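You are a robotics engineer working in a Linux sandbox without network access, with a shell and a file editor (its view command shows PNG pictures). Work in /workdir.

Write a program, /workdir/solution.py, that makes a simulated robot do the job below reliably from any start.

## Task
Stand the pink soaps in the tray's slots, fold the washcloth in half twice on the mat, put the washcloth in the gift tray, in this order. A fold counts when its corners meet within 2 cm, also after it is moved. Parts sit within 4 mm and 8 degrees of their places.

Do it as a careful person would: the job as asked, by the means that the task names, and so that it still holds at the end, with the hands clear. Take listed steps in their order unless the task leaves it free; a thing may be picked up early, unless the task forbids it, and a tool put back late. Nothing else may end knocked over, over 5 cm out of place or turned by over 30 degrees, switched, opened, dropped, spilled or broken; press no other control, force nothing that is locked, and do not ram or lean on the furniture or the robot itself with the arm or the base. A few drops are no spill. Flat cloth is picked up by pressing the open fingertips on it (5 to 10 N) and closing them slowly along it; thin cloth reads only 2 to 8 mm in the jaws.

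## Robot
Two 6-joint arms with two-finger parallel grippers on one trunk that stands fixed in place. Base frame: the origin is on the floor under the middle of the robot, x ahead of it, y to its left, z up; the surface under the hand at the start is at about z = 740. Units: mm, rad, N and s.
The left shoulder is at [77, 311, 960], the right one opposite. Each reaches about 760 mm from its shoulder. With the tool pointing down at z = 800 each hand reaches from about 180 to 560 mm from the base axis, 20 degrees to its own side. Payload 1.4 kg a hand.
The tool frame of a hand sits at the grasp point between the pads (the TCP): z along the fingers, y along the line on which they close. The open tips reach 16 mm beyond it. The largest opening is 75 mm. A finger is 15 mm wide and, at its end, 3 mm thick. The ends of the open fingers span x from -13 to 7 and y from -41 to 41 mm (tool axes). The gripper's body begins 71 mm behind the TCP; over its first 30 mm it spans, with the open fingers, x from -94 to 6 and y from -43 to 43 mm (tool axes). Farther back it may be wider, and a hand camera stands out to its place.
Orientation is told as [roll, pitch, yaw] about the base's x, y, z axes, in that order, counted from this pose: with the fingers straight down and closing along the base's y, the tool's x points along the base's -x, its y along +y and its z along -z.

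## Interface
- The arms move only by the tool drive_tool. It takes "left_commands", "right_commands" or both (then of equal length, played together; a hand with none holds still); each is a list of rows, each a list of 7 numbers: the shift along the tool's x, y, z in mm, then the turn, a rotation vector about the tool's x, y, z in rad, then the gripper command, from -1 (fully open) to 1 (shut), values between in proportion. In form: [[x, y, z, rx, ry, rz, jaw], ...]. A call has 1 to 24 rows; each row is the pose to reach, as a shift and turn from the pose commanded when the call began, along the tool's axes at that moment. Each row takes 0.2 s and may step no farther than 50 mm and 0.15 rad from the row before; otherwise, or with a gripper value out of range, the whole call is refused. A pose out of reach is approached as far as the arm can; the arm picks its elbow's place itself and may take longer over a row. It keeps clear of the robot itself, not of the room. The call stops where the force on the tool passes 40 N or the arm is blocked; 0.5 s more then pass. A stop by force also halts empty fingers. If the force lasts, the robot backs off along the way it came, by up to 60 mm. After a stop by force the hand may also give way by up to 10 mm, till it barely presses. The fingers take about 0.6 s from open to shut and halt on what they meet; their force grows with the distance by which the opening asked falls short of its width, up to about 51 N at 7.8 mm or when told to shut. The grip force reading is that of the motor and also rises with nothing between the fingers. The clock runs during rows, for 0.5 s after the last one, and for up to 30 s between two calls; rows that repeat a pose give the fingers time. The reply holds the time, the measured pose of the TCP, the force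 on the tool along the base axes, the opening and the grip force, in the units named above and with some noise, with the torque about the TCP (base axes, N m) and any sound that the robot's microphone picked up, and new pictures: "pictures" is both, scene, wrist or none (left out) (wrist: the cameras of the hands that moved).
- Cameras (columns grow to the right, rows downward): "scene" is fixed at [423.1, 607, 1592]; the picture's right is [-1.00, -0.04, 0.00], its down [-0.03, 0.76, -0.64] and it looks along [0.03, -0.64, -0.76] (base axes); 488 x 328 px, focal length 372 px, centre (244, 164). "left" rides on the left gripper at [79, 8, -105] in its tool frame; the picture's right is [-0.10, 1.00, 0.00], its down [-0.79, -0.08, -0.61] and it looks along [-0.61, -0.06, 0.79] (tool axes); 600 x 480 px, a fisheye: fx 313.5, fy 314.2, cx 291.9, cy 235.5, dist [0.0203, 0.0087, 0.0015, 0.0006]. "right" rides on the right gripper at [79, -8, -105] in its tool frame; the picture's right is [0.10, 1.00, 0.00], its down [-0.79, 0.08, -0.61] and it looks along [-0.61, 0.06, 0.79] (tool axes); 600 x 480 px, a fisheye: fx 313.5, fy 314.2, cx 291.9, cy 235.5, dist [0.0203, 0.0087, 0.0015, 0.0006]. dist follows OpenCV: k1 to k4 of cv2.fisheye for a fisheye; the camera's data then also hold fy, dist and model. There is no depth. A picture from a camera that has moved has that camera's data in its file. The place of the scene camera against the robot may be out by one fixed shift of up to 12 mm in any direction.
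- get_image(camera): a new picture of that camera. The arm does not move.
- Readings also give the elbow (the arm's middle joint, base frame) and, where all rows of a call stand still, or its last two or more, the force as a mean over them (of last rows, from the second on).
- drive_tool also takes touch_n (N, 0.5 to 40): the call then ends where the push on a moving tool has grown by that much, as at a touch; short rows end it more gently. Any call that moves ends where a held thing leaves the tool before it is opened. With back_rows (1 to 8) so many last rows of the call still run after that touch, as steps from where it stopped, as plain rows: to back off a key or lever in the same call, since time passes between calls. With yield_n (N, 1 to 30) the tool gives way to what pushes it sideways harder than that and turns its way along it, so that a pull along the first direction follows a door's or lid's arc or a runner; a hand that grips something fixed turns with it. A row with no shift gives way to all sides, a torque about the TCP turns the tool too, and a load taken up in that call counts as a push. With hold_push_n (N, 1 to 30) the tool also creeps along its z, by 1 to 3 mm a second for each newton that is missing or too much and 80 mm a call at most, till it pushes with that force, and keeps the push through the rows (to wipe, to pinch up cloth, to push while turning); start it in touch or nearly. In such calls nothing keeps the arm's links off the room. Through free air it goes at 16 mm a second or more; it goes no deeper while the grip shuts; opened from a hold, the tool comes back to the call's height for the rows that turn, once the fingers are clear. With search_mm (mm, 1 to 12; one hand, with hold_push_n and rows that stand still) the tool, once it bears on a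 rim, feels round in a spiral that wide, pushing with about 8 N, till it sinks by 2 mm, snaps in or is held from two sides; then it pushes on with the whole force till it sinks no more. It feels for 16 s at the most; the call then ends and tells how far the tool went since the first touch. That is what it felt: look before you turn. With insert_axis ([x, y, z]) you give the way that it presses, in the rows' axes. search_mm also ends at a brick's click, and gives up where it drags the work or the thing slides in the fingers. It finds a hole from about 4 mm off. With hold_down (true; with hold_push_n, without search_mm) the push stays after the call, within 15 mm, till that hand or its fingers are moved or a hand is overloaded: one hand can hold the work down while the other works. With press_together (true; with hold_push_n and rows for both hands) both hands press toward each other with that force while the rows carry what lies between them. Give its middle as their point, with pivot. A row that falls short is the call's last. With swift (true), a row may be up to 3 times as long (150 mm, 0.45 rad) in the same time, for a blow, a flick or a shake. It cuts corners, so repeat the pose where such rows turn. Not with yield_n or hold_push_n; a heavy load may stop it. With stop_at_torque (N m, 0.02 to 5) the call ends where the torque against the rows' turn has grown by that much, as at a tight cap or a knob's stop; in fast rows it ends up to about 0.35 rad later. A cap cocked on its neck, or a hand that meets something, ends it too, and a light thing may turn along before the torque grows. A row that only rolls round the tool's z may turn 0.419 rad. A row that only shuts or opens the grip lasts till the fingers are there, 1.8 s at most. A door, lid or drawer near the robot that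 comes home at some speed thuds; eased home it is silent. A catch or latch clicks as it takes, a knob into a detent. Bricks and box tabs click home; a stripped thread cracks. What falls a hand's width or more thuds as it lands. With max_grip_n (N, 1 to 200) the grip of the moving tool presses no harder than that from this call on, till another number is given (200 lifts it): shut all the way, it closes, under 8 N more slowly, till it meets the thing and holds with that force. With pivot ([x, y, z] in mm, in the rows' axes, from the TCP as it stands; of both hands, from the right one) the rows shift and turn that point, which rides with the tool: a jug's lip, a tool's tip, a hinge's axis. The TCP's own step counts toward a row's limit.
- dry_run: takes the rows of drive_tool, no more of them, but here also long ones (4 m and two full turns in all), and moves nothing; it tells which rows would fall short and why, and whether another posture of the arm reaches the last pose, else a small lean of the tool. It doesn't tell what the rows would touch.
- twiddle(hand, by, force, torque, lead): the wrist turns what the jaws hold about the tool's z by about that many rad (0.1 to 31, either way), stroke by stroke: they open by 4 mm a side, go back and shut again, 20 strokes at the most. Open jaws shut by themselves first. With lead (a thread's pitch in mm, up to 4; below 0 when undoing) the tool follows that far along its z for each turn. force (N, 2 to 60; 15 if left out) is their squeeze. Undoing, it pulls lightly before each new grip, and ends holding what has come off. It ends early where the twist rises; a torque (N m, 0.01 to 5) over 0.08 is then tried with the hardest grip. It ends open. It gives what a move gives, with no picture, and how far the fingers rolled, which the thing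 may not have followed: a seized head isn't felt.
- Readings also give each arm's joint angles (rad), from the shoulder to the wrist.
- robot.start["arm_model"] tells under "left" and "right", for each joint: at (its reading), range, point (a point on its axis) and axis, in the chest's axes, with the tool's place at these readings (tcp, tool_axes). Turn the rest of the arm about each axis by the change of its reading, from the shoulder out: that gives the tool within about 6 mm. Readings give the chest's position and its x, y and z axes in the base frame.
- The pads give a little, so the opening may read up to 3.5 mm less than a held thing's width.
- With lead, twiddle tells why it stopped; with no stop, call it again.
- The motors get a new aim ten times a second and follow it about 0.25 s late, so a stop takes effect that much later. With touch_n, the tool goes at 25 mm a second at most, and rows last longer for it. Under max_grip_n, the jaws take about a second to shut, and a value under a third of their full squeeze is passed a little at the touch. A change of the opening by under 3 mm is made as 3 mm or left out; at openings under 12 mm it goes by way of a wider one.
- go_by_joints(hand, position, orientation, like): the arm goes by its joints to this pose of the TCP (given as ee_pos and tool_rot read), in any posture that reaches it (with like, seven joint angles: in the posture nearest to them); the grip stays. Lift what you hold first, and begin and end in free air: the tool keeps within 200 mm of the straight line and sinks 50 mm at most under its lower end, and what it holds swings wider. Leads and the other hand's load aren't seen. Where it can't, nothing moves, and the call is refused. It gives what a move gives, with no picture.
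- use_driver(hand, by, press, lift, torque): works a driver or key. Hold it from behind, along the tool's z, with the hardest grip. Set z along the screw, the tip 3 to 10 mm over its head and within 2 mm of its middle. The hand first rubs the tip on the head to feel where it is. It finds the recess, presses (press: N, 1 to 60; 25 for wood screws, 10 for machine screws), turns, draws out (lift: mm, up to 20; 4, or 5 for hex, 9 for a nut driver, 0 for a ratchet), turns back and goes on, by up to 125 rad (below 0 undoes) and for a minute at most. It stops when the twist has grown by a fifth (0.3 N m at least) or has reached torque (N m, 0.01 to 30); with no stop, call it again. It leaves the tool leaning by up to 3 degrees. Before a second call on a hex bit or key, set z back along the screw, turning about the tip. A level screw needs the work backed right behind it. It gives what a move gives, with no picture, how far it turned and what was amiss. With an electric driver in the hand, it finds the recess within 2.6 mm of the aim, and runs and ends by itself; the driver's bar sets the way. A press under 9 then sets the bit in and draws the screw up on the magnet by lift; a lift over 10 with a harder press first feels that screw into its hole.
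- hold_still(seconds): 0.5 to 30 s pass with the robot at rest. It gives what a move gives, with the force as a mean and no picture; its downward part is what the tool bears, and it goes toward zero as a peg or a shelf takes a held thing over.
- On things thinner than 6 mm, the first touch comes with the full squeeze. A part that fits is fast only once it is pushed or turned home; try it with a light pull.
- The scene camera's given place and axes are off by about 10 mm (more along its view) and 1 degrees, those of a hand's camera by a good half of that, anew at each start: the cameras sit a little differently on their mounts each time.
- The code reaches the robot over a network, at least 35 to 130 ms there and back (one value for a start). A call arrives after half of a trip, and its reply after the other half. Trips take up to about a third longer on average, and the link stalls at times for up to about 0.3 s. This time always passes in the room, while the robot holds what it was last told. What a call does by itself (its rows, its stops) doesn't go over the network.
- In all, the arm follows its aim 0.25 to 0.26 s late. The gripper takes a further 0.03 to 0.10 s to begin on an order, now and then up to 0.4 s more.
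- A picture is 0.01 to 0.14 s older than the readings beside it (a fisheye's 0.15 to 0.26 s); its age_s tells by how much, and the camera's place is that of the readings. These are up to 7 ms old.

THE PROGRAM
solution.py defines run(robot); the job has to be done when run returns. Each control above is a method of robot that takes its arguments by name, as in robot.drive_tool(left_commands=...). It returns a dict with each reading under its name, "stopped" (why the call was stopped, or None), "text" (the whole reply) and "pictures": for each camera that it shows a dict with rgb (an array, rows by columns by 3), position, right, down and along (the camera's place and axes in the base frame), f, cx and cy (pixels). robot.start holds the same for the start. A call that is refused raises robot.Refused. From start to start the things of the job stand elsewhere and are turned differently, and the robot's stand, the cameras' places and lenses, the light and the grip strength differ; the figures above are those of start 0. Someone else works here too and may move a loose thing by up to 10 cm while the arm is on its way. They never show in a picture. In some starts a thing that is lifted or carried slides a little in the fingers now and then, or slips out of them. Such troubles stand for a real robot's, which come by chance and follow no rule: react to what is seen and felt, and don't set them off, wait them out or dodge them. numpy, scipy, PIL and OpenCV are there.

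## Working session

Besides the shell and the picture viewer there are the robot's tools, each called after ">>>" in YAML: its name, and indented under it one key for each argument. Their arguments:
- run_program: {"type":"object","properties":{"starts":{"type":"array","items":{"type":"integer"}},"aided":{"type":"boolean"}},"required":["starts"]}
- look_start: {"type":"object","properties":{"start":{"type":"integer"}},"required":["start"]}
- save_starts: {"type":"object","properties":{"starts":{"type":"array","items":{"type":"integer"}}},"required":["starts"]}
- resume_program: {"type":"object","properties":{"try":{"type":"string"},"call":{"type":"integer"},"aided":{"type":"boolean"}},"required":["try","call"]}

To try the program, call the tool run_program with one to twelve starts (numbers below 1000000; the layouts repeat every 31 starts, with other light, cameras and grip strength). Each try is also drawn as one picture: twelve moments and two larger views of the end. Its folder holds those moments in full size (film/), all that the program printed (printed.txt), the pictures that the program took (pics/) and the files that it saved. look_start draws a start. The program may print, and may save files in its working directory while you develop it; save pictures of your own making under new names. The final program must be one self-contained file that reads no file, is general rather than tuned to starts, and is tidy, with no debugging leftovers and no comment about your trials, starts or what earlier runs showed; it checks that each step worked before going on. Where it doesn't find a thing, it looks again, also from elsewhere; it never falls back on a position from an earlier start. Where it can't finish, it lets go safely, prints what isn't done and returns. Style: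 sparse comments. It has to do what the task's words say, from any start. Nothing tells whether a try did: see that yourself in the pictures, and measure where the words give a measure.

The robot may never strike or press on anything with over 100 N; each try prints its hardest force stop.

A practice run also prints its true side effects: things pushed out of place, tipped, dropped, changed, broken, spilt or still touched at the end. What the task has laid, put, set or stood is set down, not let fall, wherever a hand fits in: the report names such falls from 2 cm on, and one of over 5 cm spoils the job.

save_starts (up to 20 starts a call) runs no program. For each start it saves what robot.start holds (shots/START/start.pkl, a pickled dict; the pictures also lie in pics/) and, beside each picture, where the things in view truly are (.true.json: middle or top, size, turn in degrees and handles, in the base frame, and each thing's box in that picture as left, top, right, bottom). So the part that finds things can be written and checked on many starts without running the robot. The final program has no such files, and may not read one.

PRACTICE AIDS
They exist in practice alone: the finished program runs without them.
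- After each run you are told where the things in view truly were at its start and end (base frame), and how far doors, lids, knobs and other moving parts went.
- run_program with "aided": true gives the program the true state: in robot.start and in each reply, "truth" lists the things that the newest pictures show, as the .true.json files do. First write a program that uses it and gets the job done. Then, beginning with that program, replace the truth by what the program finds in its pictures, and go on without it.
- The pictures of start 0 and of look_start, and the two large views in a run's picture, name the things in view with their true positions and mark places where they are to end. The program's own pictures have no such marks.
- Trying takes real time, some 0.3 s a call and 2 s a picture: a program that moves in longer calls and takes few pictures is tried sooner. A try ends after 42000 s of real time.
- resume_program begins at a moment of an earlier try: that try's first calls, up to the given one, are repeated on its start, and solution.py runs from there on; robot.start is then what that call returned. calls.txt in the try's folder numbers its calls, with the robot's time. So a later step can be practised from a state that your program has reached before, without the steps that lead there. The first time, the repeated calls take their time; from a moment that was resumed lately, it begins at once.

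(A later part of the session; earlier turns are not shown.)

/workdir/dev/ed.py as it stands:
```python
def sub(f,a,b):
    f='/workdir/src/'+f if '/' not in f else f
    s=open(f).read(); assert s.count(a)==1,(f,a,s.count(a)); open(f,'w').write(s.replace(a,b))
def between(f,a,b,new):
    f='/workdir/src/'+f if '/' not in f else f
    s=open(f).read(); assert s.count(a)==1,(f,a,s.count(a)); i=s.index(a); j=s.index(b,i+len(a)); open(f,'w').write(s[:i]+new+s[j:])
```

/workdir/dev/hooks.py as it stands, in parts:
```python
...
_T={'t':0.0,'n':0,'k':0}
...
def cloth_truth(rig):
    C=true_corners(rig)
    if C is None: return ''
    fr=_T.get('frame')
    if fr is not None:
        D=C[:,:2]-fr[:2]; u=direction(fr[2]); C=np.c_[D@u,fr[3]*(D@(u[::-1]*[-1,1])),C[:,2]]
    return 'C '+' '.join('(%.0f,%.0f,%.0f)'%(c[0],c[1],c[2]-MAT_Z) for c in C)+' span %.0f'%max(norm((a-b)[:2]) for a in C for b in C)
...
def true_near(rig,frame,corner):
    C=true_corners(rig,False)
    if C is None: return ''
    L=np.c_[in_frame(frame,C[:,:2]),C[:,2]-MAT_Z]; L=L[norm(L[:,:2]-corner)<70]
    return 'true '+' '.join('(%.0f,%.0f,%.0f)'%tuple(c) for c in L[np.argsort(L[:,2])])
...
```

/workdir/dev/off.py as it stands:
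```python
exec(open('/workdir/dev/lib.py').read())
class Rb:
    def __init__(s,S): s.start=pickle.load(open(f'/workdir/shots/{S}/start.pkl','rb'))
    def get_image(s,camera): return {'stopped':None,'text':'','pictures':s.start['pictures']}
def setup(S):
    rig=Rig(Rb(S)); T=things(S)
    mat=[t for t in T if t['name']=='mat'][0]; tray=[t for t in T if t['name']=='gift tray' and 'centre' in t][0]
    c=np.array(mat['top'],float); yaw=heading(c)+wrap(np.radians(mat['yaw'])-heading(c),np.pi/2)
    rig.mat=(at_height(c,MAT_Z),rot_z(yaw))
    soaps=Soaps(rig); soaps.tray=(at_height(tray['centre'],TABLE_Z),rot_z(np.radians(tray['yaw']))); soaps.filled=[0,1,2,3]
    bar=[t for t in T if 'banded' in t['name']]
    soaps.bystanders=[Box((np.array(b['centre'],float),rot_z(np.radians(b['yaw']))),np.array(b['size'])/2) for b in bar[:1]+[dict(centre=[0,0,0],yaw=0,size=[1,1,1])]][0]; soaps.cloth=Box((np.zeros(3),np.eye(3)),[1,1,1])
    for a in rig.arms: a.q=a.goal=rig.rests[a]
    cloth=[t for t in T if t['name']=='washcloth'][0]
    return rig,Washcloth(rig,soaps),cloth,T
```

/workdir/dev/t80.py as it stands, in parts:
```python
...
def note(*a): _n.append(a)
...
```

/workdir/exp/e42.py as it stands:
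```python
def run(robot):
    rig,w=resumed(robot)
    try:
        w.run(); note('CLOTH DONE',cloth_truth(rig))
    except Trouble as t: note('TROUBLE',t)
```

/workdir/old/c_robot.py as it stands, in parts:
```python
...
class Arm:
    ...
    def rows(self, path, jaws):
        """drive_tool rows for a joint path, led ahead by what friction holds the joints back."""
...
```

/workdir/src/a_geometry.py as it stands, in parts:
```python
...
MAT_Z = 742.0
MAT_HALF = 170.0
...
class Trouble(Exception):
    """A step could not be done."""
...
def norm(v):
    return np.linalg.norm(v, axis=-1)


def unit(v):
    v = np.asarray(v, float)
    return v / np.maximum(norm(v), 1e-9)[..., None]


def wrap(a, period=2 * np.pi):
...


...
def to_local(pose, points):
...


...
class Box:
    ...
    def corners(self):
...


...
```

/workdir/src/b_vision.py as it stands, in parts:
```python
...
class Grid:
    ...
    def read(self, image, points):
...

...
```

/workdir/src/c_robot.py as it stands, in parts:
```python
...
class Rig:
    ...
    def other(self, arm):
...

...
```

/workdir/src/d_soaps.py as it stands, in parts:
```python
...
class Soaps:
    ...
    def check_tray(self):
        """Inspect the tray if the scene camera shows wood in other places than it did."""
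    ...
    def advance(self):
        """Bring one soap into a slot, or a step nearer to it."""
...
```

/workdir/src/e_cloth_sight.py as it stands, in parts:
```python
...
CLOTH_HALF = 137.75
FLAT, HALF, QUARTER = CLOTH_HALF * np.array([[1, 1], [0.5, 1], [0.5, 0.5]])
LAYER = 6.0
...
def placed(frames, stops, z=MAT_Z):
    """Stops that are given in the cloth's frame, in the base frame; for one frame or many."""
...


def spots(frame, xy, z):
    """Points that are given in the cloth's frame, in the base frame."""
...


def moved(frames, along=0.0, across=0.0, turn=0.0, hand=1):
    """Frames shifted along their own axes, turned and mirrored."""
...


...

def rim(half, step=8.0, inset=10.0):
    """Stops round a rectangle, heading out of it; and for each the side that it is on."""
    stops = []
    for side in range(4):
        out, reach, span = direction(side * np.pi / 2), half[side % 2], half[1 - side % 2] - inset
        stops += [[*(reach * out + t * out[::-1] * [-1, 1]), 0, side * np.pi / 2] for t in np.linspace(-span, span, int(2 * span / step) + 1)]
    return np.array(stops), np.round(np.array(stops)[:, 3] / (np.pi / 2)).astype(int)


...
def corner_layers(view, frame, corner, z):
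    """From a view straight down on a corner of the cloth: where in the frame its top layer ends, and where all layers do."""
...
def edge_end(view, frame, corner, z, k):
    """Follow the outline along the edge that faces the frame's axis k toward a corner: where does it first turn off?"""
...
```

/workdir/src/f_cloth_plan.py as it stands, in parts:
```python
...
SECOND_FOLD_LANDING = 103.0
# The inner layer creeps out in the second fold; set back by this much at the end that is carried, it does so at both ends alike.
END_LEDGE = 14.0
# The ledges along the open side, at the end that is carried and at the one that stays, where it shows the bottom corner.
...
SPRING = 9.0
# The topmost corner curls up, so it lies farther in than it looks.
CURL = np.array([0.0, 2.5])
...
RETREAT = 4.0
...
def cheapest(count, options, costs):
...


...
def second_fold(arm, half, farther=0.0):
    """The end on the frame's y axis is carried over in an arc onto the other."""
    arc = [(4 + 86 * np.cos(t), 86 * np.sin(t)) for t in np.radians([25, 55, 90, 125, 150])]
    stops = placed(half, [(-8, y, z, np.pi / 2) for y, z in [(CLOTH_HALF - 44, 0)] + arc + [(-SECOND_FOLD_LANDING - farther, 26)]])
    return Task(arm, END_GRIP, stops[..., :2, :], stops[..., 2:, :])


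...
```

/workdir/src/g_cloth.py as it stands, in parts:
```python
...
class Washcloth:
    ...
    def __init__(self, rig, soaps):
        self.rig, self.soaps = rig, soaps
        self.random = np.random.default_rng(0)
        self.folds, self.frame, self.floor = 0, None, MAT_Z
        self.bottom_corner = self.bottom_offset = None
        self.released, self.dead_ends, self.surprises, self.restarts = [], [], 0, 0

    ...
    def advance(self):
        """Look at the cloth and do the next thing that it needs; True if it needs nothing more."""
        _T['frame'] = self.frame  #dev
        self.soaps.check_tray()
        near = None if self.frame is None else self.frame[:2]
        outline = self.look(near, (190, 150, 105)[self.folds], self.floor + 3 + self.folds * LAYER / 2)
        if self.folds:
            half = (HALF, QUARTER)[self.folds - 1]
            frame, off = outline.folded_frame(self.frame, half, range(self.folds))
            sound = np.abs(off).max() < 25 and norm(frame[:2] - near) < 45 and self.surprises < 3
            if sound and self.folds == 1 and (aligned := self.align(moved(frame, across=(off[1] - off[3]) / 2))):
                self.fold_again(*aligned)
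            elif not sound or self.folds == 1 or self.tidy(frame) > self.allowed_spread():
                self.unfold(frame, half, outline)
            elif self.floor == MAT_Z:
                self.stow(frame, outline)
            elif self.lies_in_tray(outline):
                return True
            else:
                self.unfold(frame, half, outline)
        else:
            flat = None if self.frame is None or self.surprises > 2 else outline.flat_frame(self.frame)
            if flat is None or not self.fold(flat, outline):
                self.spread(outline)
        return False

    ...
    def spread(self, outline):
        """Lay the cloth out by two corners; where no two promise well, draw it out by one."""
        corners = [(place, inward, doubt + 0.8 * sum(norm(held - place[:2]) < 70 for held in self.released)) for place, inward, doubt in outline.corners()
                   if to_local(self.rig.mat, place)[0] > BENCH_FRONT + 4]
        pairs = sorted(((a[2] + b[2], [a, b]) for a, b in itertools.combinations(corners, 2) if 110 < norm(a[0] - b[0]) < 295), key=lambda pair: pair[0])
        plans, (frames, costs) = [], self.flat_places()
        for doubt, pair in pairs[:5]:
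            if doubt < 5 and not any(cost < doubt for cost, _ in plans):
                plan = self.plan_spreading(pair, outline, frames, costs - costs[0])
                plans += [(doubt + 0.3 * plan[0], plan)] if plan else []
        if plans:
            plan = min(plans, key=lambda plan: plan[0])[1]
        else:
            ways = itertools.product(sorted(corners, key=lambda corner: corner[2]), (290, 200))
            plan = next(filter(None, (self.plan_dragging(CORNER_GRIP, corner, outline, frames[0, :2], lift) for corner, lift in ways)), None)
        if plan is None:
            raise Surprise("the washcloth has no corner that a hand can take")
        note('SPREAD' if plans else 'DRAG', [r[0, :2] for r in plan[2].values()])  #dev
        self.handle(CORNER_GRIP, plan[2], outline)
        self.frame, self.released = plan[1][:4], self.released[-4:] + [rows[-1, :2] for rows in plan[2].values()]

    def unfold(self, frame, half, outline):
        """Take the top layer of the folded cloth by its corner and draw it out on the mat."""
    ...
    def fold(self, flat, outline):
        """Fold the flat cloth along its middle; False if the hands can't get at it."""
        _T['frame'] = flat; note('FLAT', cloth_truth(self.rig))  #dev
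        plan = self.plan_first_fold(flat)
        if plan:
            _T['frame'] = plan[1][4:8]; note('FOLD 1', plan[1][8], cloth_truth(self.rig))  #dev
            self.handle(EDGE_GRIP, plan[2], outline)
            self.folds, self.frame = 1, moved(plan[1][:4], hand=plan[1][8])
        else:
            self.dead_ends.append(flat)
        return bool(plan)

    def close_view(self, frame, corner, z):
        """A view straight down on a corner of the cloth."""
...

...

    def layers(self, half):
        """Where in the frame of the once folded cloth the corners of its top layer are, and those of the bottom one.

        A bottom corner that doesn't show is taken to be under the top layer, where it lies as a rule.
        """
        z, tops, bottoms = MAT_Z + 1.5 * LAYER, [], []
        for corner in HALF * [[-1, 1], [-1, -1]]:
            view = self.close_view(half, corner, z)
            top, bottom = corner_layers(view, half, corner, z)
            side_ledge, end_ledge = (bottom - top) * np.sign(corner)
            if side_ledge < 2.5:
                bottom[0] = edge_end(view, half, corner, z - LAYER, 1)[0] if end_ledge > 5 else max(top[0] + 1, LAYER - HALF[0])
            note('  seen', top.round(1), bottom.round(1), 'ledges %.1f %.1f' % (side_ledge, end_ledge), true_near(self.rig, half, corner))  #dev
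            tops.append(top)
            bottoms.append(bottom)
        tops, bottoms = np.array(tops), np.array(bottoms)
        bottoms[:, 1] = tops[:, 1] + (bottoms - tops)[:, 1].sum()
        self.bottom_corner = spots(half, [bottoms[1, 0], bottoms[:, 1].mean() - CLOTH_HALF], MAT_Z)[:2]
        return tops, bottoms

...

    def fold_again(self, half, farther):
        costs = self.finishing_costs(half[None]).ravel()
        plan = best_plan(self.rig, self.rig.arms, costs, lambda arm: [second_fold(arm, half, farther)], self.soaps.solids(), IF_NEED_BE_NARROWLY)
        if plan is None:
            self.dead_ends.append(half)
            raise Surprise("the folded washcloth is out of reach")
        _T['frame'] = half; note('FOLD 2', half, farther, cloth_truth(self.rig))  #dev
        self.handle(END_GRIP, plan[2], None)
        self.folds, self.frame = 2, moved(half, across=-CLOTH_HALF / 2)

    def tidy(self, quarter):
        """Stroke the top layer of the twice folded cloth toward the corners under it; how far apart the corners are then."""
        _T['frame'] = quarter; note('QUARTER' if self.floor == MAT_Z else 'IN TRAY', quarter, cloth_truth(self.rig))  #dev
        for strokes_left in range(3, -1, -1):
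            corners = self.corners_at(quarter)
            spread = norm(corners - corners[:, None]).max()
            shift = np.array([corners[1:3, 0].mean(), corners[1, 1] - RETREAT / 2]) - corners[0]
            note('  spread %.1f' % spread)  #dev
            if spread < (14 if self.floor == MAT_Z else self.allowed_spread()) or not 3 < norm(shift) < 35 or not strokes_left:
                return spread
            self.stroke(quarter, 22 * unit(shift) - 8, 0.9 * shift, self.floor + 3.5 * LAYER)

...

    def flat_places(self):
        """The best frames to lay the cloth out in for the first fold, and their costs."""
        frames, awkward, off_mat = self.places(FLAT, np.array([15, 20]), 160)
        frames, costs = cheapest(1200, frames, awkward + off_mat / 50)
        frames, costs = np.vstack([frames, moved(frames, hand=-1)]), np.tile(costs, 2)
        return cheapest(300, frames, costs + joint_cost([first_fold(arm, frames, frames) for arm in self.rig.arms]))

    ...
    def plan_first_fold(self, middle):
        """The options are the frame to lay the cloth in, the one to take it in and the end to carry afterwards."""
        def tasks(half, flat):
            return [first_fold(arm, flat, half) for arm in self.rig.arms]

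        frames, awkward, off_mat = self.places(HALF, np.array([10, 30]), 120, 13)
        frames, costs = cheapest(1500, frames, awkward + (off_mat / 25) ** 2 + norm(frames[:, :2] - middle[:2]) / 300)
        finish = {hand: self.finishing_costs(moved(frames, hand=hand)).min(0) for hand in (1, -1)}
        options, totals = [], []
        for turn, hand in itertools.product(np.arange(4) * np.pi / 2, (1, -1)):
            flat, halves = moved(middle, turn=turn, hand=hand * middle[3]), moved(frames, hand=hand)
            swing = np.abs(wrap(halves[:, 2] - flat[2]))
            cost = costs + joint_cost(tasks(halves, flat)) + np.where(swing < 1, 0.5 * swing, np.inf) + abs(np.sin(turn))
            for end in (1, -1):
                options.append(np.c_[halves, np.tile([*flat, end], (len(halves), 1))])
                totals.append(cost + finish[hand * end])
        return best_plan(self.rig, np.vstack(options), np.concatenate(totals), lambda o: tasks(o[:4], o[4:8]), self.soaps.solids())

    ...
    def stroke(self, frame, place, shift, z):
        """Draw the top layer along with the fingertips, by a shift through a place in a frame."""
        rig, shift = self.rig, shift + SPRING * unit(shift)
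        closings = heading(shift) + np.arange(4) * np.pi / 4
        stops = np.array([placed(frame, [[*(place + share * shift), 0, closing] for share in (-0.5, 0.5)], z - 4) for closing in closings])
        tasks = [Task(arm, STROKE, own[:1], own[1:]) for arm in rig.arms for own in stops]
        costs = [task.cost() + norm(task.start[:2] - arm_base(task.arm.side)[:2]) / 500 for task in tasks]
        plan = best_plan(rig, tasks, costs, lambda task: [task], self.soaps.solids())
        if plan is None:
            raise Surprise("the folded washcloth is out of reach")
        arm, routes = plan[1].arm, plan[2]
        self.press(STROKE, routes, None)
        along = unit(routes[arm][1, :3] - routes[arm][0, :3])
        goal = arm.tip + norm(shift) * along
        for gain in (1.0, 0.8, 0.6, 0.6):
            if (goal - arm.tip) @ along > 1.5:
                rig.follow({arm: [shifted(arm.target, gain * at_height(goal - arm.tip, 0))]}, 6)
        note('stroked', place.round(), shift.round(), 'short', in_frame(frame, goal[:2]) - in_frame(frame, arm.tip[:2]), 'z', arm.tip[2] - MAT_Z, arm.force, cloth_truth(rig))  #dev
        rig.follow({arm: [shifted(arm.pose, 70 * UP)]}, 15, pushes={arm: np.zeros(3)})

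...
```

```bash
cd /workdir; cp -r src old/src_0230; cat > /tmp/p.py <<'EOF'
exec(open('dev/ed.py').read())
f='src/f_cloth_plan.py'; g='src/g_cloth.py'
between(f,"END_LEDGE = 14.0","# The topmost corner curls","""END_LEDGE = 13.0
# The ledges along the open side, at the end that is carried and at the one that stays, where it shows the bottom corner.
SIDE_LEDGES = np.array([-1.0, 2.5])
# A stroked layer springs back by about this much along x and y: if drawn outward, and if pushed inward.
SPRING = np.array([[3.5, 8.5], [9.0, 8.5]])
""")
sub(f,"""    stops = placed(half, [(-8, y, z, np.pi / 2) for y, z in [(CLOTH_HALF - 44, 0)] + arc + [(-SECOND_FOLD_LANDING - farther, 26)]])
""","""    stops = placed(half, [(x, y, z, np.pi / 2) for x, y, z in [(-8, CLOTH_HALF - 44, 0), *arc, (-10, -SECOND_FOLD_LANDING - farther, 26)]])
""")
sub(f,"arc = [(4 + 86 * np.cos(t), 86 * np.sin(t))","arc = [(-9, 4 + 86 * np.cos(t), 86 * np.sin(t))")
sub(g,"rig, shift = self.rig, shift + SPRING * unit(shift)","rig, shift = self.rig, shift + np.where(shift < 0, *SPRING) * unit(shift)")
between(g,"    def layers(self, half):","    def fold_again",'''    def layers(self, half, last_seen):
        """Where in the frame of the once folded cloth the corners of its top layer are, and those of the bottom one.

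        A hidden bottom corner is taken to be where along x it was last seen, or else well under the top layer.
        """
        z, tops, bottoms = MAT_Z + 1.5 * LAYER, [], []
        for end, corner in enumerate(HALF * [[-1, 1], [-1, -1]]):
            view = self.close_view(half, corner, z)
            top, bottom = corner_layers(view, half, corner, z)
            side_ledge, end_ledge = (bottom - top) * np.sign(corner)
            if side_ledge < 2.5 and end_ledge > 5:
                last_seen[end] = edge_end(view, half, corner, z - LAYER, 1)[0]
            elif side_ledge > 1:
                last_seen[end] = top[0] - max(side_ledge, 3)
            elif end in last_seen:
                last_seen[end] = max(last_seen[end], top[0] - 3)
            bottom[0] = last_seen.get(end, top[0] + 5.5)
            note('  seen', top.round(1), bottom.round(1), 'ledges %.1f %.1f' % (side_ledge, end_ledge), true_near(self.rig, half, corner))  #dev
            tops.append(top)
            bottoms.append(bottom)
        tops, bottoms = np.array(tops), np.array(bottoms)
        bottoms[:, 1] = tops[:, 1] + (bottoms - tops)[:, 1].sum()
        self.bottom_corner = spots(half, [bottoms[1, 0], bottoms[:, 1].mean() - CLOTH_HALF], MAT_Z)[:2]
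        return tops, bottoms

    def align(self, half):
        """Stroke the top layer into the place that it needs for the second fold.

        Gives the cloth's frame and how much farther than usual its end has to be carried; None if it stays askew.
        """
        _T['frame'] = half; note('HALF', half, cloth_truth(self.rig))  #dev
        last_seen = {}
        for strokes_left in range(7, -1, -1):
            top, bottom = self.layers(half, last_seen)
            ledges = (top - bottom)[:, 0]
            sidewise, lengthwise = SIDE_LEDGES - ledges, (bottom - top)[0, 1] - END_LEDGE
            misses = np.abs([*sidewise, lengthwise]) / [7, 4.5, 3.3]
            if misses.max() < 1 or np.abs([*sidewise, lengthwise]).max() > 32 or not strokes_left:
                break
            end = int(lengthwise < 0) if misses.argmax() == 2 else misses.argmax()
            inward = misses.argmax() < 2 and sidewise[end] > 0
            shift = np.array([min(sidewise[end], 9 * inward), lengthwise * (end == (lengthwise < 0))])
            places = np.c_[np.full(24, 25 if inward else -20), np.linspace(92 - 184 * end, 0, 24)]
            on_mat = np.abs(to_local(self.rig.mat, spots(half, places, MAT_Z))[:, :2]).max(1) < MAT_HALF - 35
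            self.stroke(half, places[on_mat.argmax()], shift, MAT_Z + 2 * LAYER)
        if misses.max() > 1.7:
            return None
        self.top_offset = np.array([(ledges[1] - ledges[0]) / 2, -RETREAT / 2])
        edge = (top + bottom)[:, 0] / 2
        frame = moved(half, edge.mean() + HALF[0], bottom[0, 1] - HALF[1], (edge[1] - edge[0]) / (2 * CLOTH_HALF))
        return frame, lengthwise

''')
sub(g,"""            shift = np.array([corners[1:3, 0].mean(), corners[1, 1] - RETREAT / 2]) - corners[0]
""","""            shift = corners[1] + self.top_offset - corners[0]
            shift -= np.clip(shift, -2, 2)
""")
sub(g,"self.stroke(quarter, 22 * unit(shift) - 8, 0.9 * shift,","self.stroke(quarter, 22 * unit(shift) - 8, shift,")
sub(g,"or not 3 < norm(shift) < 35","or not 1.5 < norm(shift) < 35")
sub(g,"        self.bottom_corner = self.bottom_offset = None\n        self.released, self.dead_ends, self.surprises, self.restarts = [], [], 0, 0",
 "        self.bottom_corner = self.bottom_offset = self.top_offset = None\n        self.released, self.poor_flats, self.poor_halves = [], [], []\n        self.surprises = self.restarts = 0")
EOF
python3 /tmp/p.py; cat dev/ed.py; grep -n "dead_ends" src/*.py
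```

```text
def sub(f,a,b):
    f='/workdir/src/'+f if '/' not in f else f
    s=open(f).read(); assert s.count(a)==1,(f,a,s.count(a)); open(f,'w').write(s.replace(a,b))
def between(f,a,b,new):
    f='/workdir/src/'+f if '/' not in f else f
    s=open(f).read(); assert s.count(a)==1,(f,a,s.count(a)); i=s.index(a); j=s.index(b,i+len(a)); open(f,'w').write(s[:i]+new+s[j:])
src/g_cloth.py:103:            self.dead_ends.append(flat)
src/g_cloth.py:181:            self.dead_ends.append(half)
src/g_cloth.py:206:            self.dead_ends.append(moved(quarter, across=CLOTH_HALF / 2))
src/g_cloth.py:240:        failures = sum((norm(frames[:, :2] - frame[:2]) < 30) & (np.abs(wrap(frames[:, 2] - frame[2], np.pi / 2)) < 0.2) for frame in self.dead_ends)
```

```bash
cd /workdir; cat > /tmp/p.py <<'EOF'
exec(open('dev/ed.py').read())
f='src/f_cloth_plan.py'; g='src/g_cloth.py'; e='src/e_cloth_sight.py'
sub(g,"self.released, self.poor_flats, self.poor_halves = [], [], []","self.released, self.lays, self.poor_flats, self.poor_halves = [], [], [], []")
sub(g,"self.dead_ends.append(flat)","self.poor_flats += [moved(flat, turn=turn) for turn in np.arange(4) * np.pi / 2]")
sub(g,"self.dead_ends.append(half)","self.poor_halves.append(half)")
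sub(g,"self.dead_ends.append(moved(quarter","self.poor_halves.append(moved(quarter")
between(g,"        failures = sum(","    def flat_places","""        awkward = np.maximum(25 - room, 0) / 12 + np.maximum(5 - room, 0) / 6
        return frames[room > -5], awkward[room > -5], off_mat[room > -5]

""")
sub(g,"frames, costs = cheapest(1200, frames, awkward + off_mat / 50)","frames, costs = cheapest(1200, frames, awkward + off_mat / 50 + 1.5 * likeness(frames, self.poor_flats) + 0.3 * likeness(frames, self.lays[2:]))")
sub(g,"""        frames, costs = cheapest(1500, frames, awkward + (off_mat / 25) ** 2 + norm(frames[:, :2] - middle[:2]) / 300)
""","""        costs = awkward + (off_mat / 25) ** 2 + norm(frames[:, :2] - middle[:2]) / 300 + 1.5 * likeness(frames, self.poor_halves)
        frames, costs = cheapest(1500, frames, costs)
""")
sub(g,"""[rows[-1, :2] for rows in plan[2].values()]
""","""[rows[-1, :2] for rows in plan[2].values()]
        self.lays += [self.frame] if plans else []
""")
sub(g,"self.folds, self.frame = 1, moved(plan[1][:4], hand=plan[1][8])","self.folds, self.frame, self.lays = 1, moved(plan[1][:4], hand=plan[1][8]), []")
sub(e,'''def rim(half''','''def likeness(frames, others):
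    """For each frame, how many of the others are about the same."""
    return sum(np.exp(-(norm(frames[:, :2] - other[:2]) / 45) ** 2 - (wrap(frames[:, 2] - other[2]) / 0.3) ** 2) for other in others)


def rim(half''')
sub(g,"""        _T['frame'] = self.frame  #dev
        self.soaps.check_tray()""","""        _T['frame'] = self.frame  #dev
        if _T['t'] > _T.setdefault('t0', _T['t']) + _T.get('limit', 1500): raise Trouble('time limit')  #dev
        self.soaps.check_tray()""")
EOF
python3 /tmp/p.py; python3 dev/build.py exp/e42.py; cat dev/t80.py; cat dev/t26.py | head -40
```

```text
exec(open('/workdir/dev/off.py').read())
_n=[]
def note(*a): _n.append(a)
rnd=np.random.default_rng(0)
for S in map(int,sys.argv[1:]):
    t0=time.time(); rig,w,cloth,T=setup(S)
    flats,costs=w.flat_places()
    plan=w.plan_first_fold(flats[0])
    if not plan: print(S,'no fold 1'); continue
    half=moved(plan[1][:4],hand=plan[1][8]); res=[]
    for k in range(10):
        h=moved(half,*rnd.normal(size=3)*[5,4,0.02]*(k>0))
        c=w.finishing_costs(h[None]).ravel()
        p=best_plan(rig,rig.arms,c,lambda arm:[second_fold(arm,h,0)],w.soaps.solids(),IF_NEED_BE_NARROWLY); a=_n[-1][5] if p else 'X'
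        q=moved(moved(h,across=-CLOTH_HALF/2),*rnd.normal(size=3)*[4,4,0.05]*(k>0))
        beds,askew=w.beds(q[3]); c=stowing_cost(rig.right,q,beds,w.soaps.tray)+askew
        p=best_plan(rig,beds,c,lambda bed:[into_tray(rig.right,q,bed,w.soaps.tray)],w.soaps.solids(),IF_NEED_BE_NARROWLY)
        res.append('%s/%s(%.1f)'%(a,_n[-1][5] if p else 'X',p[0] if p else 0))
    print(S,'cost %.1f'%plan[0],' '.join(res),'%.0fs'%(time.time()-t0),flush=True)
exec(open('/workdir/dev/off.py').read())
V='-v' in sys.argv
if not V: note=lambda *a:None
for S in map(int,[a for a in sys.argv[1:] if a!='-v']):
    rig,w,cloth,T=setup(S); t=time.time()
    C=np.array(cloth['own_corners'])[:,:2]; mid=np.array(cloth.get('centre',cloth.get('top')))[:2]
    corners=[(at_height(C[i],MAT_Z),heading(mid-C[i]),0) for i in (3,2)]; O=type('O',(),{'centre':mid})
    def loc(f): return np.r_[to_local(rig.mat,at_height(f,0))[:2],np.degrees(wrap(f[2]-heading(rig.mat[1][:,0]))),f[3]].round().astype(int).tolist()
    fr,co=w.flat_places(); out=[S,'best',loc(fr[0]),round(co[0],1)]
    p=w.plan_spreading(corners,O,fr,co)
    if not p:
        p=w.plan_dragging(CORNER_GRIP,corners[0],O,fr[0,:2],200); out+=['DRAG',p and loc(p[1])]; flat=fr[0]
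    else: flat=p[1][:4]; out+=['spread',loc(flat),round(p[0],1)]
    O.centre=flat[:2]
    ps=[None] if 1 else [w.plan_spreading([(spots(flat,FLAT*c,MAT_Z),heading(flat[:2]-spots(flat,FLAT*c,MAT_Z)[:2]),0) for c in cs],O,fr,co) for cs in ([(-1,1),(-1,-1)],[(1,1),(1,-1)])]
    out+=['again',[p and (loc(p[1]),round(float(p[0]),1)) for p in ps]]
    if ps[0]: flat=ps[0][1][:4]
    p=w.plan_first_fold(flat); out+=['f1',p and (loc(p[1]),int(p[1][8]),round(float(p[0]),1))]
    if p:
        half=moved(p[1][:4],hand=p[1][8]); p=best_plan(rig,rig.arms,w.finishing_costs(half[None]).ravel(),lambda arm:[second_fold(arm,half)],w.things())
        out+=['f2',p and (p[1].name[0],round(float(p[0]),1)),'off',int(np.abs(to_local(rig.mat,placed(half,rim(HALF,300,0)[0])[:,:3])[:,:2]).max()-170)]
        q=moved(half,across=-CLOTH_HALF/2); beds,askew=w.beds(q[3]); c=stowing_cost(rig.right,q,beds,w.soaps.tray)+askew
        p=best_plan(rig,beds,c,lambda bed:[into_tray(rig.right,q,bed,w.soaps.tray)],w.things())
        out+=['qoff',int(np.abs(to_local(rig.mat,placed(q,rim(QUARTER,300,0)[0])[:,:3])[:,:2]).max()-170),'dir',p and int(np.degrees(wrap(p[1][2]+q[3]*np.pi/2-heading(w.soaps.tray[1][:,0])))),'stow',round(c.min(),1),p and (round(float(p[0]),1),np.degrees(p[2][rig.right][[0,4,6,-1],3]).round().astype(int).tolist(),np.degrees(p[2][rig.right][[0,-1],4]).round().astype(int).tolist())]
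    print(*out,'%.0fs'%(time.time()-t),flush=True)
```

```bash
cd /workdir
(nohup python3 dev/t80.py $(seq 0 30) > out/t80.txt 2>&1 &)
```

```text
(no output)
```

>>> resume_program:
  try: "080_start42"
  call: 159
  aided: true

```text
start 42: the program ran to its end; ended at 850 s after 292 calls; force stops 0; side effects: none; picture: runs/081_start42/film.png
truly, at the start (base frame, mm): gift tray middle [612.0, -166.0, 756.0], turned -74.0 degrees; guest soap middle [252.0, 233.0, 767.0], turned -66.0 degrees; guest soap middle [455.0, 305.0, 767.0], turned 58.0 degrees; guest soap middle [523.0, 196.0, 767.0], turned 149.0 degrees; guest soap middle [418.0, 197.0, 767.0], turned -84.0 degrees; washcloth middle [341.0, -27.0, 760.0], its own corners [[354.0, -25.0, 745.0], [429.0, -109.0, 745.0], [221.0, -20.0, 745.0], [346.0, 112.0, 746.0]], 40% lying open; mat top [388.0, -40.0, 742.0], turned -90.0 degrees; gift tray top [602.0, -133.0, 747.0], turned -74.0 degrees; brown mailer right front ear middle [270.0, 433.0, 741.0], turned to -0.0 degrees (shut 90.0, open 0.0); brown mailer front wall middle [269.0, 540.0, 741.0], turned to 0.0 degrees (shut 90.0, open 0.0); brown mailer right outer wall middle [347.0, 424.0, 741.0], turned to -0.0 degrees (shut 90.0, open 0.0); brown mailer middle [347.0, 540.0, 741.0], turned -90.0 degrees; brown mailer right wall top middle [347.0, 393.0, 741.0], turned to -0.0 degrees (shut 90.0, open 0.0); brown mailer right inner wall middle [347.0, 363.0, 741.0], turned to -0.0 degrees (shut 90.0, open 0.0); brown mailer left front ear middle [270.0, 647.0, 741.0], turned to -0.0 degrees (shut 90.0, open 0.0); brown mailer right back ear middle [425.0, 433.0, 741.0], turned to 0.0 degrees (shut 90.0, open 0.0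)
truly, at the end (base frame, mm): gift tray middle [612.0, -171.0, 756.0], turned -74.0 degrees; guest soap middle [567.0, -283.0, 774.0], turned 107.0 degrees; guest soap middle [616.0, -269.0, 773.0], turned -74.0 degrees; guest soap middle [663.0, -254.0, 773.0], turned 106.0 degrees; guest soap middle [711.0, -240.0, 772.0], turned -74.0 degrees; washcloth middle [604.0, -138.0, 759.0], its own corners [[523.0, -97.0, 761.0], [519.0, -99.0, 750.0], [515.0, -115.0, 774.0], [517.0, -101.0, 767.0]], 27% lying open; mat top [388.0, -40.0, 742.0], turned -90.0 degrees; gift tray top [603.0, -139.0, 747.0], turned -74.0 degrees; brown mailer right front ear middle [270.0, 433.0, 741.0], turned to -0.0 degrees (shut 90.0, open 0.0); brown mailer right wall top middle [347.0, 393.0, 741.0], turned to -0.0 degrees (shut 90.0, open 0.0); brown mailer right outer wall middle [347.0, 424.0, 741.0], turned to -0.0 degrees (shut 90.0, open 0.0); brown mailer right inner wall middle [347.0, 363.0, 741.0], turned to -0.0 degrees (shut 90.0, open 0.0); banded soap bar middle [348.0, 270.0, 755.0], turned -4.0 degrees; brown mailer front wall middle [269.0, 540.0, 741.0], turned to 0.0 degrees (shut 90.0, open 0.0); brown mailer middle [347.0, 540.0, 741.0], turned -90.0 degrees; brown mailer right back ear middle [425.0, 433.0, 741.0], turned to 0.0 degrees (shut 90.0, open 0.0)
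truly, parts that move: brown mailer right front ear turns from 90 (shut) to 0 (open) degrees: -0 at the start, -0 to -0 on the way, -0 at the end; brown mailer front wall turns from 90 (shut) to 0 (open) degrees: 0 at the start, 0 to 0 on the way, 0 at the end; brown mailer right outer wall turns from 90 (shut) to 0 (open) degrees: -0 at the start, -0 to -0 on the way, -0 at the end; brown mailer right wall top turns from 90 (shut) to 0 (open) degrees: -0 at the start, -0 to -0 on the way, -0 at the end; brown mailer right inner wall turns from 90 (shut) to 0 (open) degrees: -0 at the start, -0 to -0 on the way, -0 at the end; brown mailer left front ear turns from 90 (shut) to 0 (open) degrees: -0 at the start, -0 to -0 on the way, -0 at the end; brown mailer right back ear turns from 90 (shut) to 0 (open) degrees: 0 at the start, 0 to 0 on the way, 0 at the end; brown mailer right lid wing turns from 90 (shut) to 0 (open) degrees: 0 at the start, 0 to 0 on the way, 0 at the end
```

```bash
cd /workdir; python3 dev/sum.py 081; grep -E "HALF|seen|stroked|FOLD|QUARTER|spread|IN TRAY|UNFOLD|STOW|SURPRISE|DONE|plan|SPREAD" runs/081_start42/log.txt | cut -c1-200; cat out/t80.txt
```

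```text
081_42 Sx3 F1@146 ~x2 F2 Q14 (15.6) ~ (7.2) stow10@267 T20 (15.8) DONE 20 z[8, 19, 25, 32]
[72 442s]   plan [390.71  75.09   0.25   1.     1.  ] cost 0.40 0.38 4 [('left', [[-32.0, 10.0], [-31.0, 30.0]]), ('right', [[55.0, 10.0], [59.0, 30.0]])]
[72 442s] SPREAD [array([329.38,  82.06]), array([405.04, -93.57])]
[96 498s]   plan [390.71  75.09   0.25   1.    -1.  ] cost 1.78 1.95 4 [('left', [[-14.0, 10.0], [-91.0, 40.0]]), ('right', [[100.0, 0.0], [59.0, 20.0]])]
[96 498s] SPREAD [array([455.58, 204.62]), array([338.06,  43.09])]
[119 551s]   plan [329.98  -4.36  -0.01   1.    -1.  ] cost 4.77 3.64 4 [('left', [[-82.0, 20.0], [-76.0, 30.0]]), ('right', [[58.0, 30.0], [-76.0, -20.0]])]
[119 551s] SPREAD [array([337.2 ,   9.25]), array([537.11,  24.05])]
[145 606s]   plan [373.94  -8.76  -0.01   1.   341.8   31.27  -0.14   1.    -1.  ] cost 4.26 0.33 4 [('left', [[-98.0, 0.0], [-91.0, 0.0]]), ('right', [[82.0, 10.0], [89.0, 10.0]])]
[146 606s] FOLD 1 -1.00 C (-134,136,8) (138,134,8) (136,-135,3) (-139,-137,0) span 387
[180 668s] HALF [366.35  -8.73  -0.01  -1.  ] C (-52,-136,17) (-70,-130,3) (-59,146,3) (-62,137,9) span 282
[183 672s]   seen [-64. 136.] [-61.1 146.8] ledges -0.2 10.8 true (-59,146,3) (-62,137,9)
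[187 681s]   seen [ -51.7 -137.5] [ -68.2 -137.9] ledges 16.5 0.4 true (-70,-130,3) (-52,-136,17)
[187 681s]   plan <<run_path>.Task object at 0x7fd655759250> cost 0.74 0.00 4 [('left', [[-104.0, 0.0], [-104.0, 0.0]])]
[194 691s] stroked [-20. -92.] [-17.  -4.] short [-0.37 -0.87] z 8.32 [ 2.7 -2.7 -0.4] C (-61,-137,19) (-73,-131,3) (-59,146,3) (-62,137,9) span 283
[199 701s]   seen [-64.2 135.8] [-61.6 146.3] ledges -0.2 10.5 true (-59,146,3) (-62,137,9)
[203 709s]   seen [ -64.9 -139.7] [ -72.6 -140. ] ledges 7.8 0.3 true (-73,-131,3) (-63,-138,17)
[203 709s]   plan <<run_path>.Task object at 0x7fd655758550> cost 0.73 0.00 4 [('left', [[50.0, 0.0], [50.0, 0.0]])]
[211 722s] stroked [-20. -92.] [-8. -7.] short [-0.01 -0.18] z 8.74 [ 0.3 -1.8  1.1] C (-65,-137,22) (-73,-131,3) (-59,146,3) (-62,137,9) span 283
[216 730s]   seen [-63.  135.1] [-60.6 144.8] ledges -0.3 9.8 true (-59,146,3) (-62,137,9)
[220 738s]   seen [ -64.9 -140.2] [ -70.1 -140.2] ledges 5.2 -0.0 true (-73,-131,3) (-66,-139,16)
[220 738s]   plan right cost 4.23 0.00 4 [('right', [[1.0, 0.0], [1.0, 0.0]])]
[221 738s] FOLD 2 [370.52 -15.85   0.01  -1.  ] -3.24 C (-67,-148,16) (-74,-140,3) (-66,137,3) (-69,128,9) span 285
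[243 779s] QUARTER [362.83  55.66  -0.03  -1.  ] C (-65,-72,15) (-70,-65,3) (-67,-58,27) (-71,-69,20) span 14
[246 784s]   seen [-65.8 -58.6] [-67.4 -64.7] [-70.4 -69.6] [-63.9 -74.1] true (-70,-65,3) (-65,-72,15) (-71,-69,20) (-67,-58,27)
[246 784s]   spread 15.6
[246 784s]   plan <<run_path>.Task object at 0x7fd6557593d0> cost 0.74 0.00 4 [('left', [[-4.0, 0.0], [-4.0, 0.0]])]
[253 792s] stroked [ -7. -30.] [  1. -15.] short [-0.74 -1.53] z 17.06 [ 2.2 -3.4 -0.1] C (-65,-73,14) (-70,-65,3) (-66,-66,28) (-70,-71,20) span 10
[257 796s]   seen [-63.8 -66.5] [-67.4 -64.7] [-67.6 -71.9] [-67.6 -71.9] true (-70,-65,3) (-65,-73,13) (-70,-71,19) (-68,-65,27)
[257 796s]   spread 7.2
[266 815s]   plan [ 603.75 -140.75    0.38   -1.  ] cost 4.45 0.65 1 [('right', [[-2.0, 40.0], [22.0, 46.0]])]
[267 815s] STOW C (-65,-73,13) (-70,-65,3) (-68,-65,27) (-70,-71,19) span 10
[288 847s] IN TRAY [ 610.78 -139.47    0.37   -1.  ] C (-67,-66,19) (-71,-66,8) (-81,-52,32) (-74,-64,25) span 20
[291 850s]   seen [-85.2 -48.5] [-77.9 -59.5] [-85.9 -49.6] [-78.1 -62.6] true (-71,-66,8) (-67,-66,19) (-74,-64,25) (-81,-52,32)
[291 850s]   spread 15.8
[292 850s] CLOTH DONE C (-67,-66,19) (-71,-66,8) (-81,-52,32) (-74,-64,25) span 20
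0 cost 2.5 4/4(0.3) 4/4(0.3) 4/4(0.4) 4/4(0.3) 4/4(0.3) 4/4(0.4) 4/4(0.4) 4/4(0.4) 4/4(0.3) 4/4(0.4) 9s
1 cost 3.3 4/4(2.6) 4/4(2.6) 4/4(2.4) 4/4(2.8) 4/4(2.4) 4/4(2.5) 4/4(2.5) 4/4(2.4) 4/4(2.5) 4/4(2.5) 9s
2 cost 0.9 4/4(0.2) 4/4(0.3) 4/4(0.2) 4/4(0.3) 4/4(0.2) 4/4(0.2) 4/4(0.2) 4/4(0.2) 4/4(0.1) 4/4(0.1) 9s
3 cost 2.6 4/4(1.4) 4/4(1.4) 4/4(1.4) 4/4(1.5) 4/4(1.5) 4/4(1.4) 4/4(1.4) 4/4(1.4) 4/4(1.5) 4/4(1.4) 8s
4 cost 1.5 4/4(0.3) 4/4(0.3) 4/4(0.3) 4/4(0.3) 4/4(0.4) 4/4(0.3) 4/4(0.4) 4/4(0.4) 4/4(0.3) 4/4(0.3) 9s
5 cost 0.4 4/4(0.0) 4/4(0.1) 4/4(0.1) 4/4(0.1) 4/4(0.0) 4/4(0.1) 4/4(0.1) 4/4(0.0) 4/4(0.2) 4/4(0.1) 8s
6 cost 4.4 4/4(3.9) 4/4(3.8) 4/4(4.0) 4/4(4.0) 4/4(4.0) 4/4(3.9) 4/4(3.8) 4/4(4.1) 4/4(3.5) 4/4(3.9) 8s
7 cost 3.7 4/4(1.1) 4/4(1.1) 4/4(1.1) 4/4(1.1) 4/4(1.1) 4/4(1.1) 4/4(1.2) 4/4(1.1) 4/4(1.1) 4/4(1.1) 9s
8 cost 2.7 4/4(2.0) 4/4(2.0) 4/4(2.1) 4/4(2.0) 4/4(1.9) 4/4(2.0) 4/4(1.9) 4/4(2.0) 4/4(2.0) 4/4(1.9) 9s
9 cost 3.8 4/4(0.7) 4/4(0.7) 4/4(0.7) 4/4(0.7) 4/4(0.7) 4/4(0.8) 4/4(0.7) 4/4(0.8) 4/4(0.7) 4/4(0.8) 9s
10 cost 3.1 4/4(0.1) 4/4(0.1) 4/4(0.1) 4/4(0.1) 4/4(0.2) 4/4(0.2) 4/4(0.1) 4/4(0.1) 4/4(0.1) 4/4(0.1) 9s
11 cost 4.6 4/4(5.7) 4/4(5.8) 4/4(5.4) 4/4(6.0) 4/4(5.8) 4/4(5.5) 4/1(4.4) 4/4(5.8) 4/4(5.8) 4/4(5.7) 9s
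12 cost 1.7 4/4(0.2) 4/4(0.2) 4/4(0.2) 4/4(0.2) 4/4(0.2) 4/4(0.2) 4/4(0.3) 4/4(0.2) 4/4(0.2) 4/4(0.3) 10s
13 cost 0.6 4/4(0.1) 4/4(0.2) 4/4(0.1) 4/4(0.1) 4/4(0.2) 4/4(0.2) 4/4(0.1) 4/4(0.1) 4/4(0.2) 4/4(0.1) 10s
14 cost 1.9 4/4(1.3) 4/4(1.3) 4/4(1.3) 4/4(1.3) 4/4(1.3) 4/4(1.3) 4/4(1.2) 4/4(1.3) 4/4(1.3) 4/4(1.2) 10s
15 cost 1.3 4/4(1.1) 4/4(1.0) 4/4(1.1) 4/4(1.1) 4/4(1.0) 4/4(1.0) 4/4(1.0) 4/4(1.1) 4/4(1.1) 4/4(1.1) 8s
16 cost 0.2 4/4(0.1) 4/4(0.1) 4/4(0.2) 4/4(0.1) 4/4(0.1) 4/4(0.2) 4/4(0.2) 4/4(0.1) 4/4(0.1) 4/4(0.2) 9s
17 cost 0.1 4/4(0.0) 4/4(0.0) 4/4(0.0) 4/4(0.1) 4/4(0.1) 4/4(0.1) 4/4(0.1) 4/4(0.0) 4/4(0.0) 4/4(0.0) 9s
18 cost 2.8 4/4(2.3) 4/4(2.6) 4/4(2.3) 4/4(2.3) 4/4(2.6) 4/4(2.2) 4/4(2.5) 4/4(2.3) 4/4(2.2) 4/4(2.3) 10s
19 cost 2.2 4/4(1.7) 4/4(1.8) 4/4(1.6) 4/4(1.7) 4/4(1.8) 4/4(1.7) 4/4(1.7) 4/4(1.7) 4/4(1.7) 4/4(1.7) 9s
20 cost 3.6 4/4(1.5) 4/4(1.4) 4/4(1.5) 4/4(1.5) 4/4(1.5) 4/4(1.3) 4/4(1.5) 4/4(1.4) 4/4(1.6) 4/4(1.4) 9s
21 cost 4.2 4/4(2.7) 4/4(2.4) 4/4(2.7) 4/4(2.8) 4/4(2.7) 4/4(2.6) 4/4(2.7) 4/4(2.3) 4/4(2.7) 4/4(2.5) 9s
22 cost 2.6 4/4(2.0) 4/4(2.1) 4/4(2.1) 4/4(1.9) 4/4(2.0) 4/4(1.9) 4/4(2.0) 4/4(1.9) 4/4(2.0) 4/4(2.0) 9s
23 cost 0.2 4/4(0.1) 4/4(0.1) 4/4(0.1) 4/4(0.1) 4/4(0.1) 4/4(0.1) 4/4(0.1) 4/4(0.1) 4/4(0.2) 4/4(0.1) 9s
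24 cost 4.6 4/4(1.2) 4/4(1.3) 4/4(1.0) 4/4(1.0) 4/4(1.1) 4/4(1.2) 4/4(1.3) 4/4(1.0) 4/4(1.2) 4/4(0.9) 9s
25 cost 4.4 4/4(0.3) 4/4(0.3) 4/4(0.3) 4/4(0.5) 4/4(0.3) 4/4(0.4) 4/4(0.3) 4/4(0.4) 4/4(0.4) 4/4(0.4) 9s
26 cost 4.1 4/4(1.3) 4/4(1.3) 4/4(1.3) 4/4(1.3) 4/4(1.5) 4/4(1.4) 4/4(1.2) 4/4(1.2) 4/4(1.4) 4/4(1.3) 9s
27 cost 0.4 4/4(0.2) 4/4(0.3) 4/4(0.2) 4/4(0.1) 4/4(0.2) 4/4(0.2) 4/4(0.2) 4/4(0.2) 4/4(0.2) 4/4(0.3) 9s
28 cost 2.6 4/4(1.3) 4/4(1.4) 4/4(1.3) 4/4(1.3) 4/4(1.4) 4/4(1.3) 4/4(1.3) 4/4(1.4) 4/4(1.3) 4/4(1.3) 10s
29 cost 0.5 4/4(0.0) 4/4(0.1) 4/4(0.0) 4/4(0.1) 4/4(0.1) 4/4(0.0) 4/4(0.0) 4/4(0.0) 4/4(0.0) 4/4(0.1) 9s
30 cost 0.4 4/4(0.1) 4/4(0.1) 4/4(0.1) 4/4(0.1) 4/4(0.1) 4/4(0.1) 4/4(0.0) 4/4(0.1) 4/4(0.0) 4/4(0.1) 9s
```

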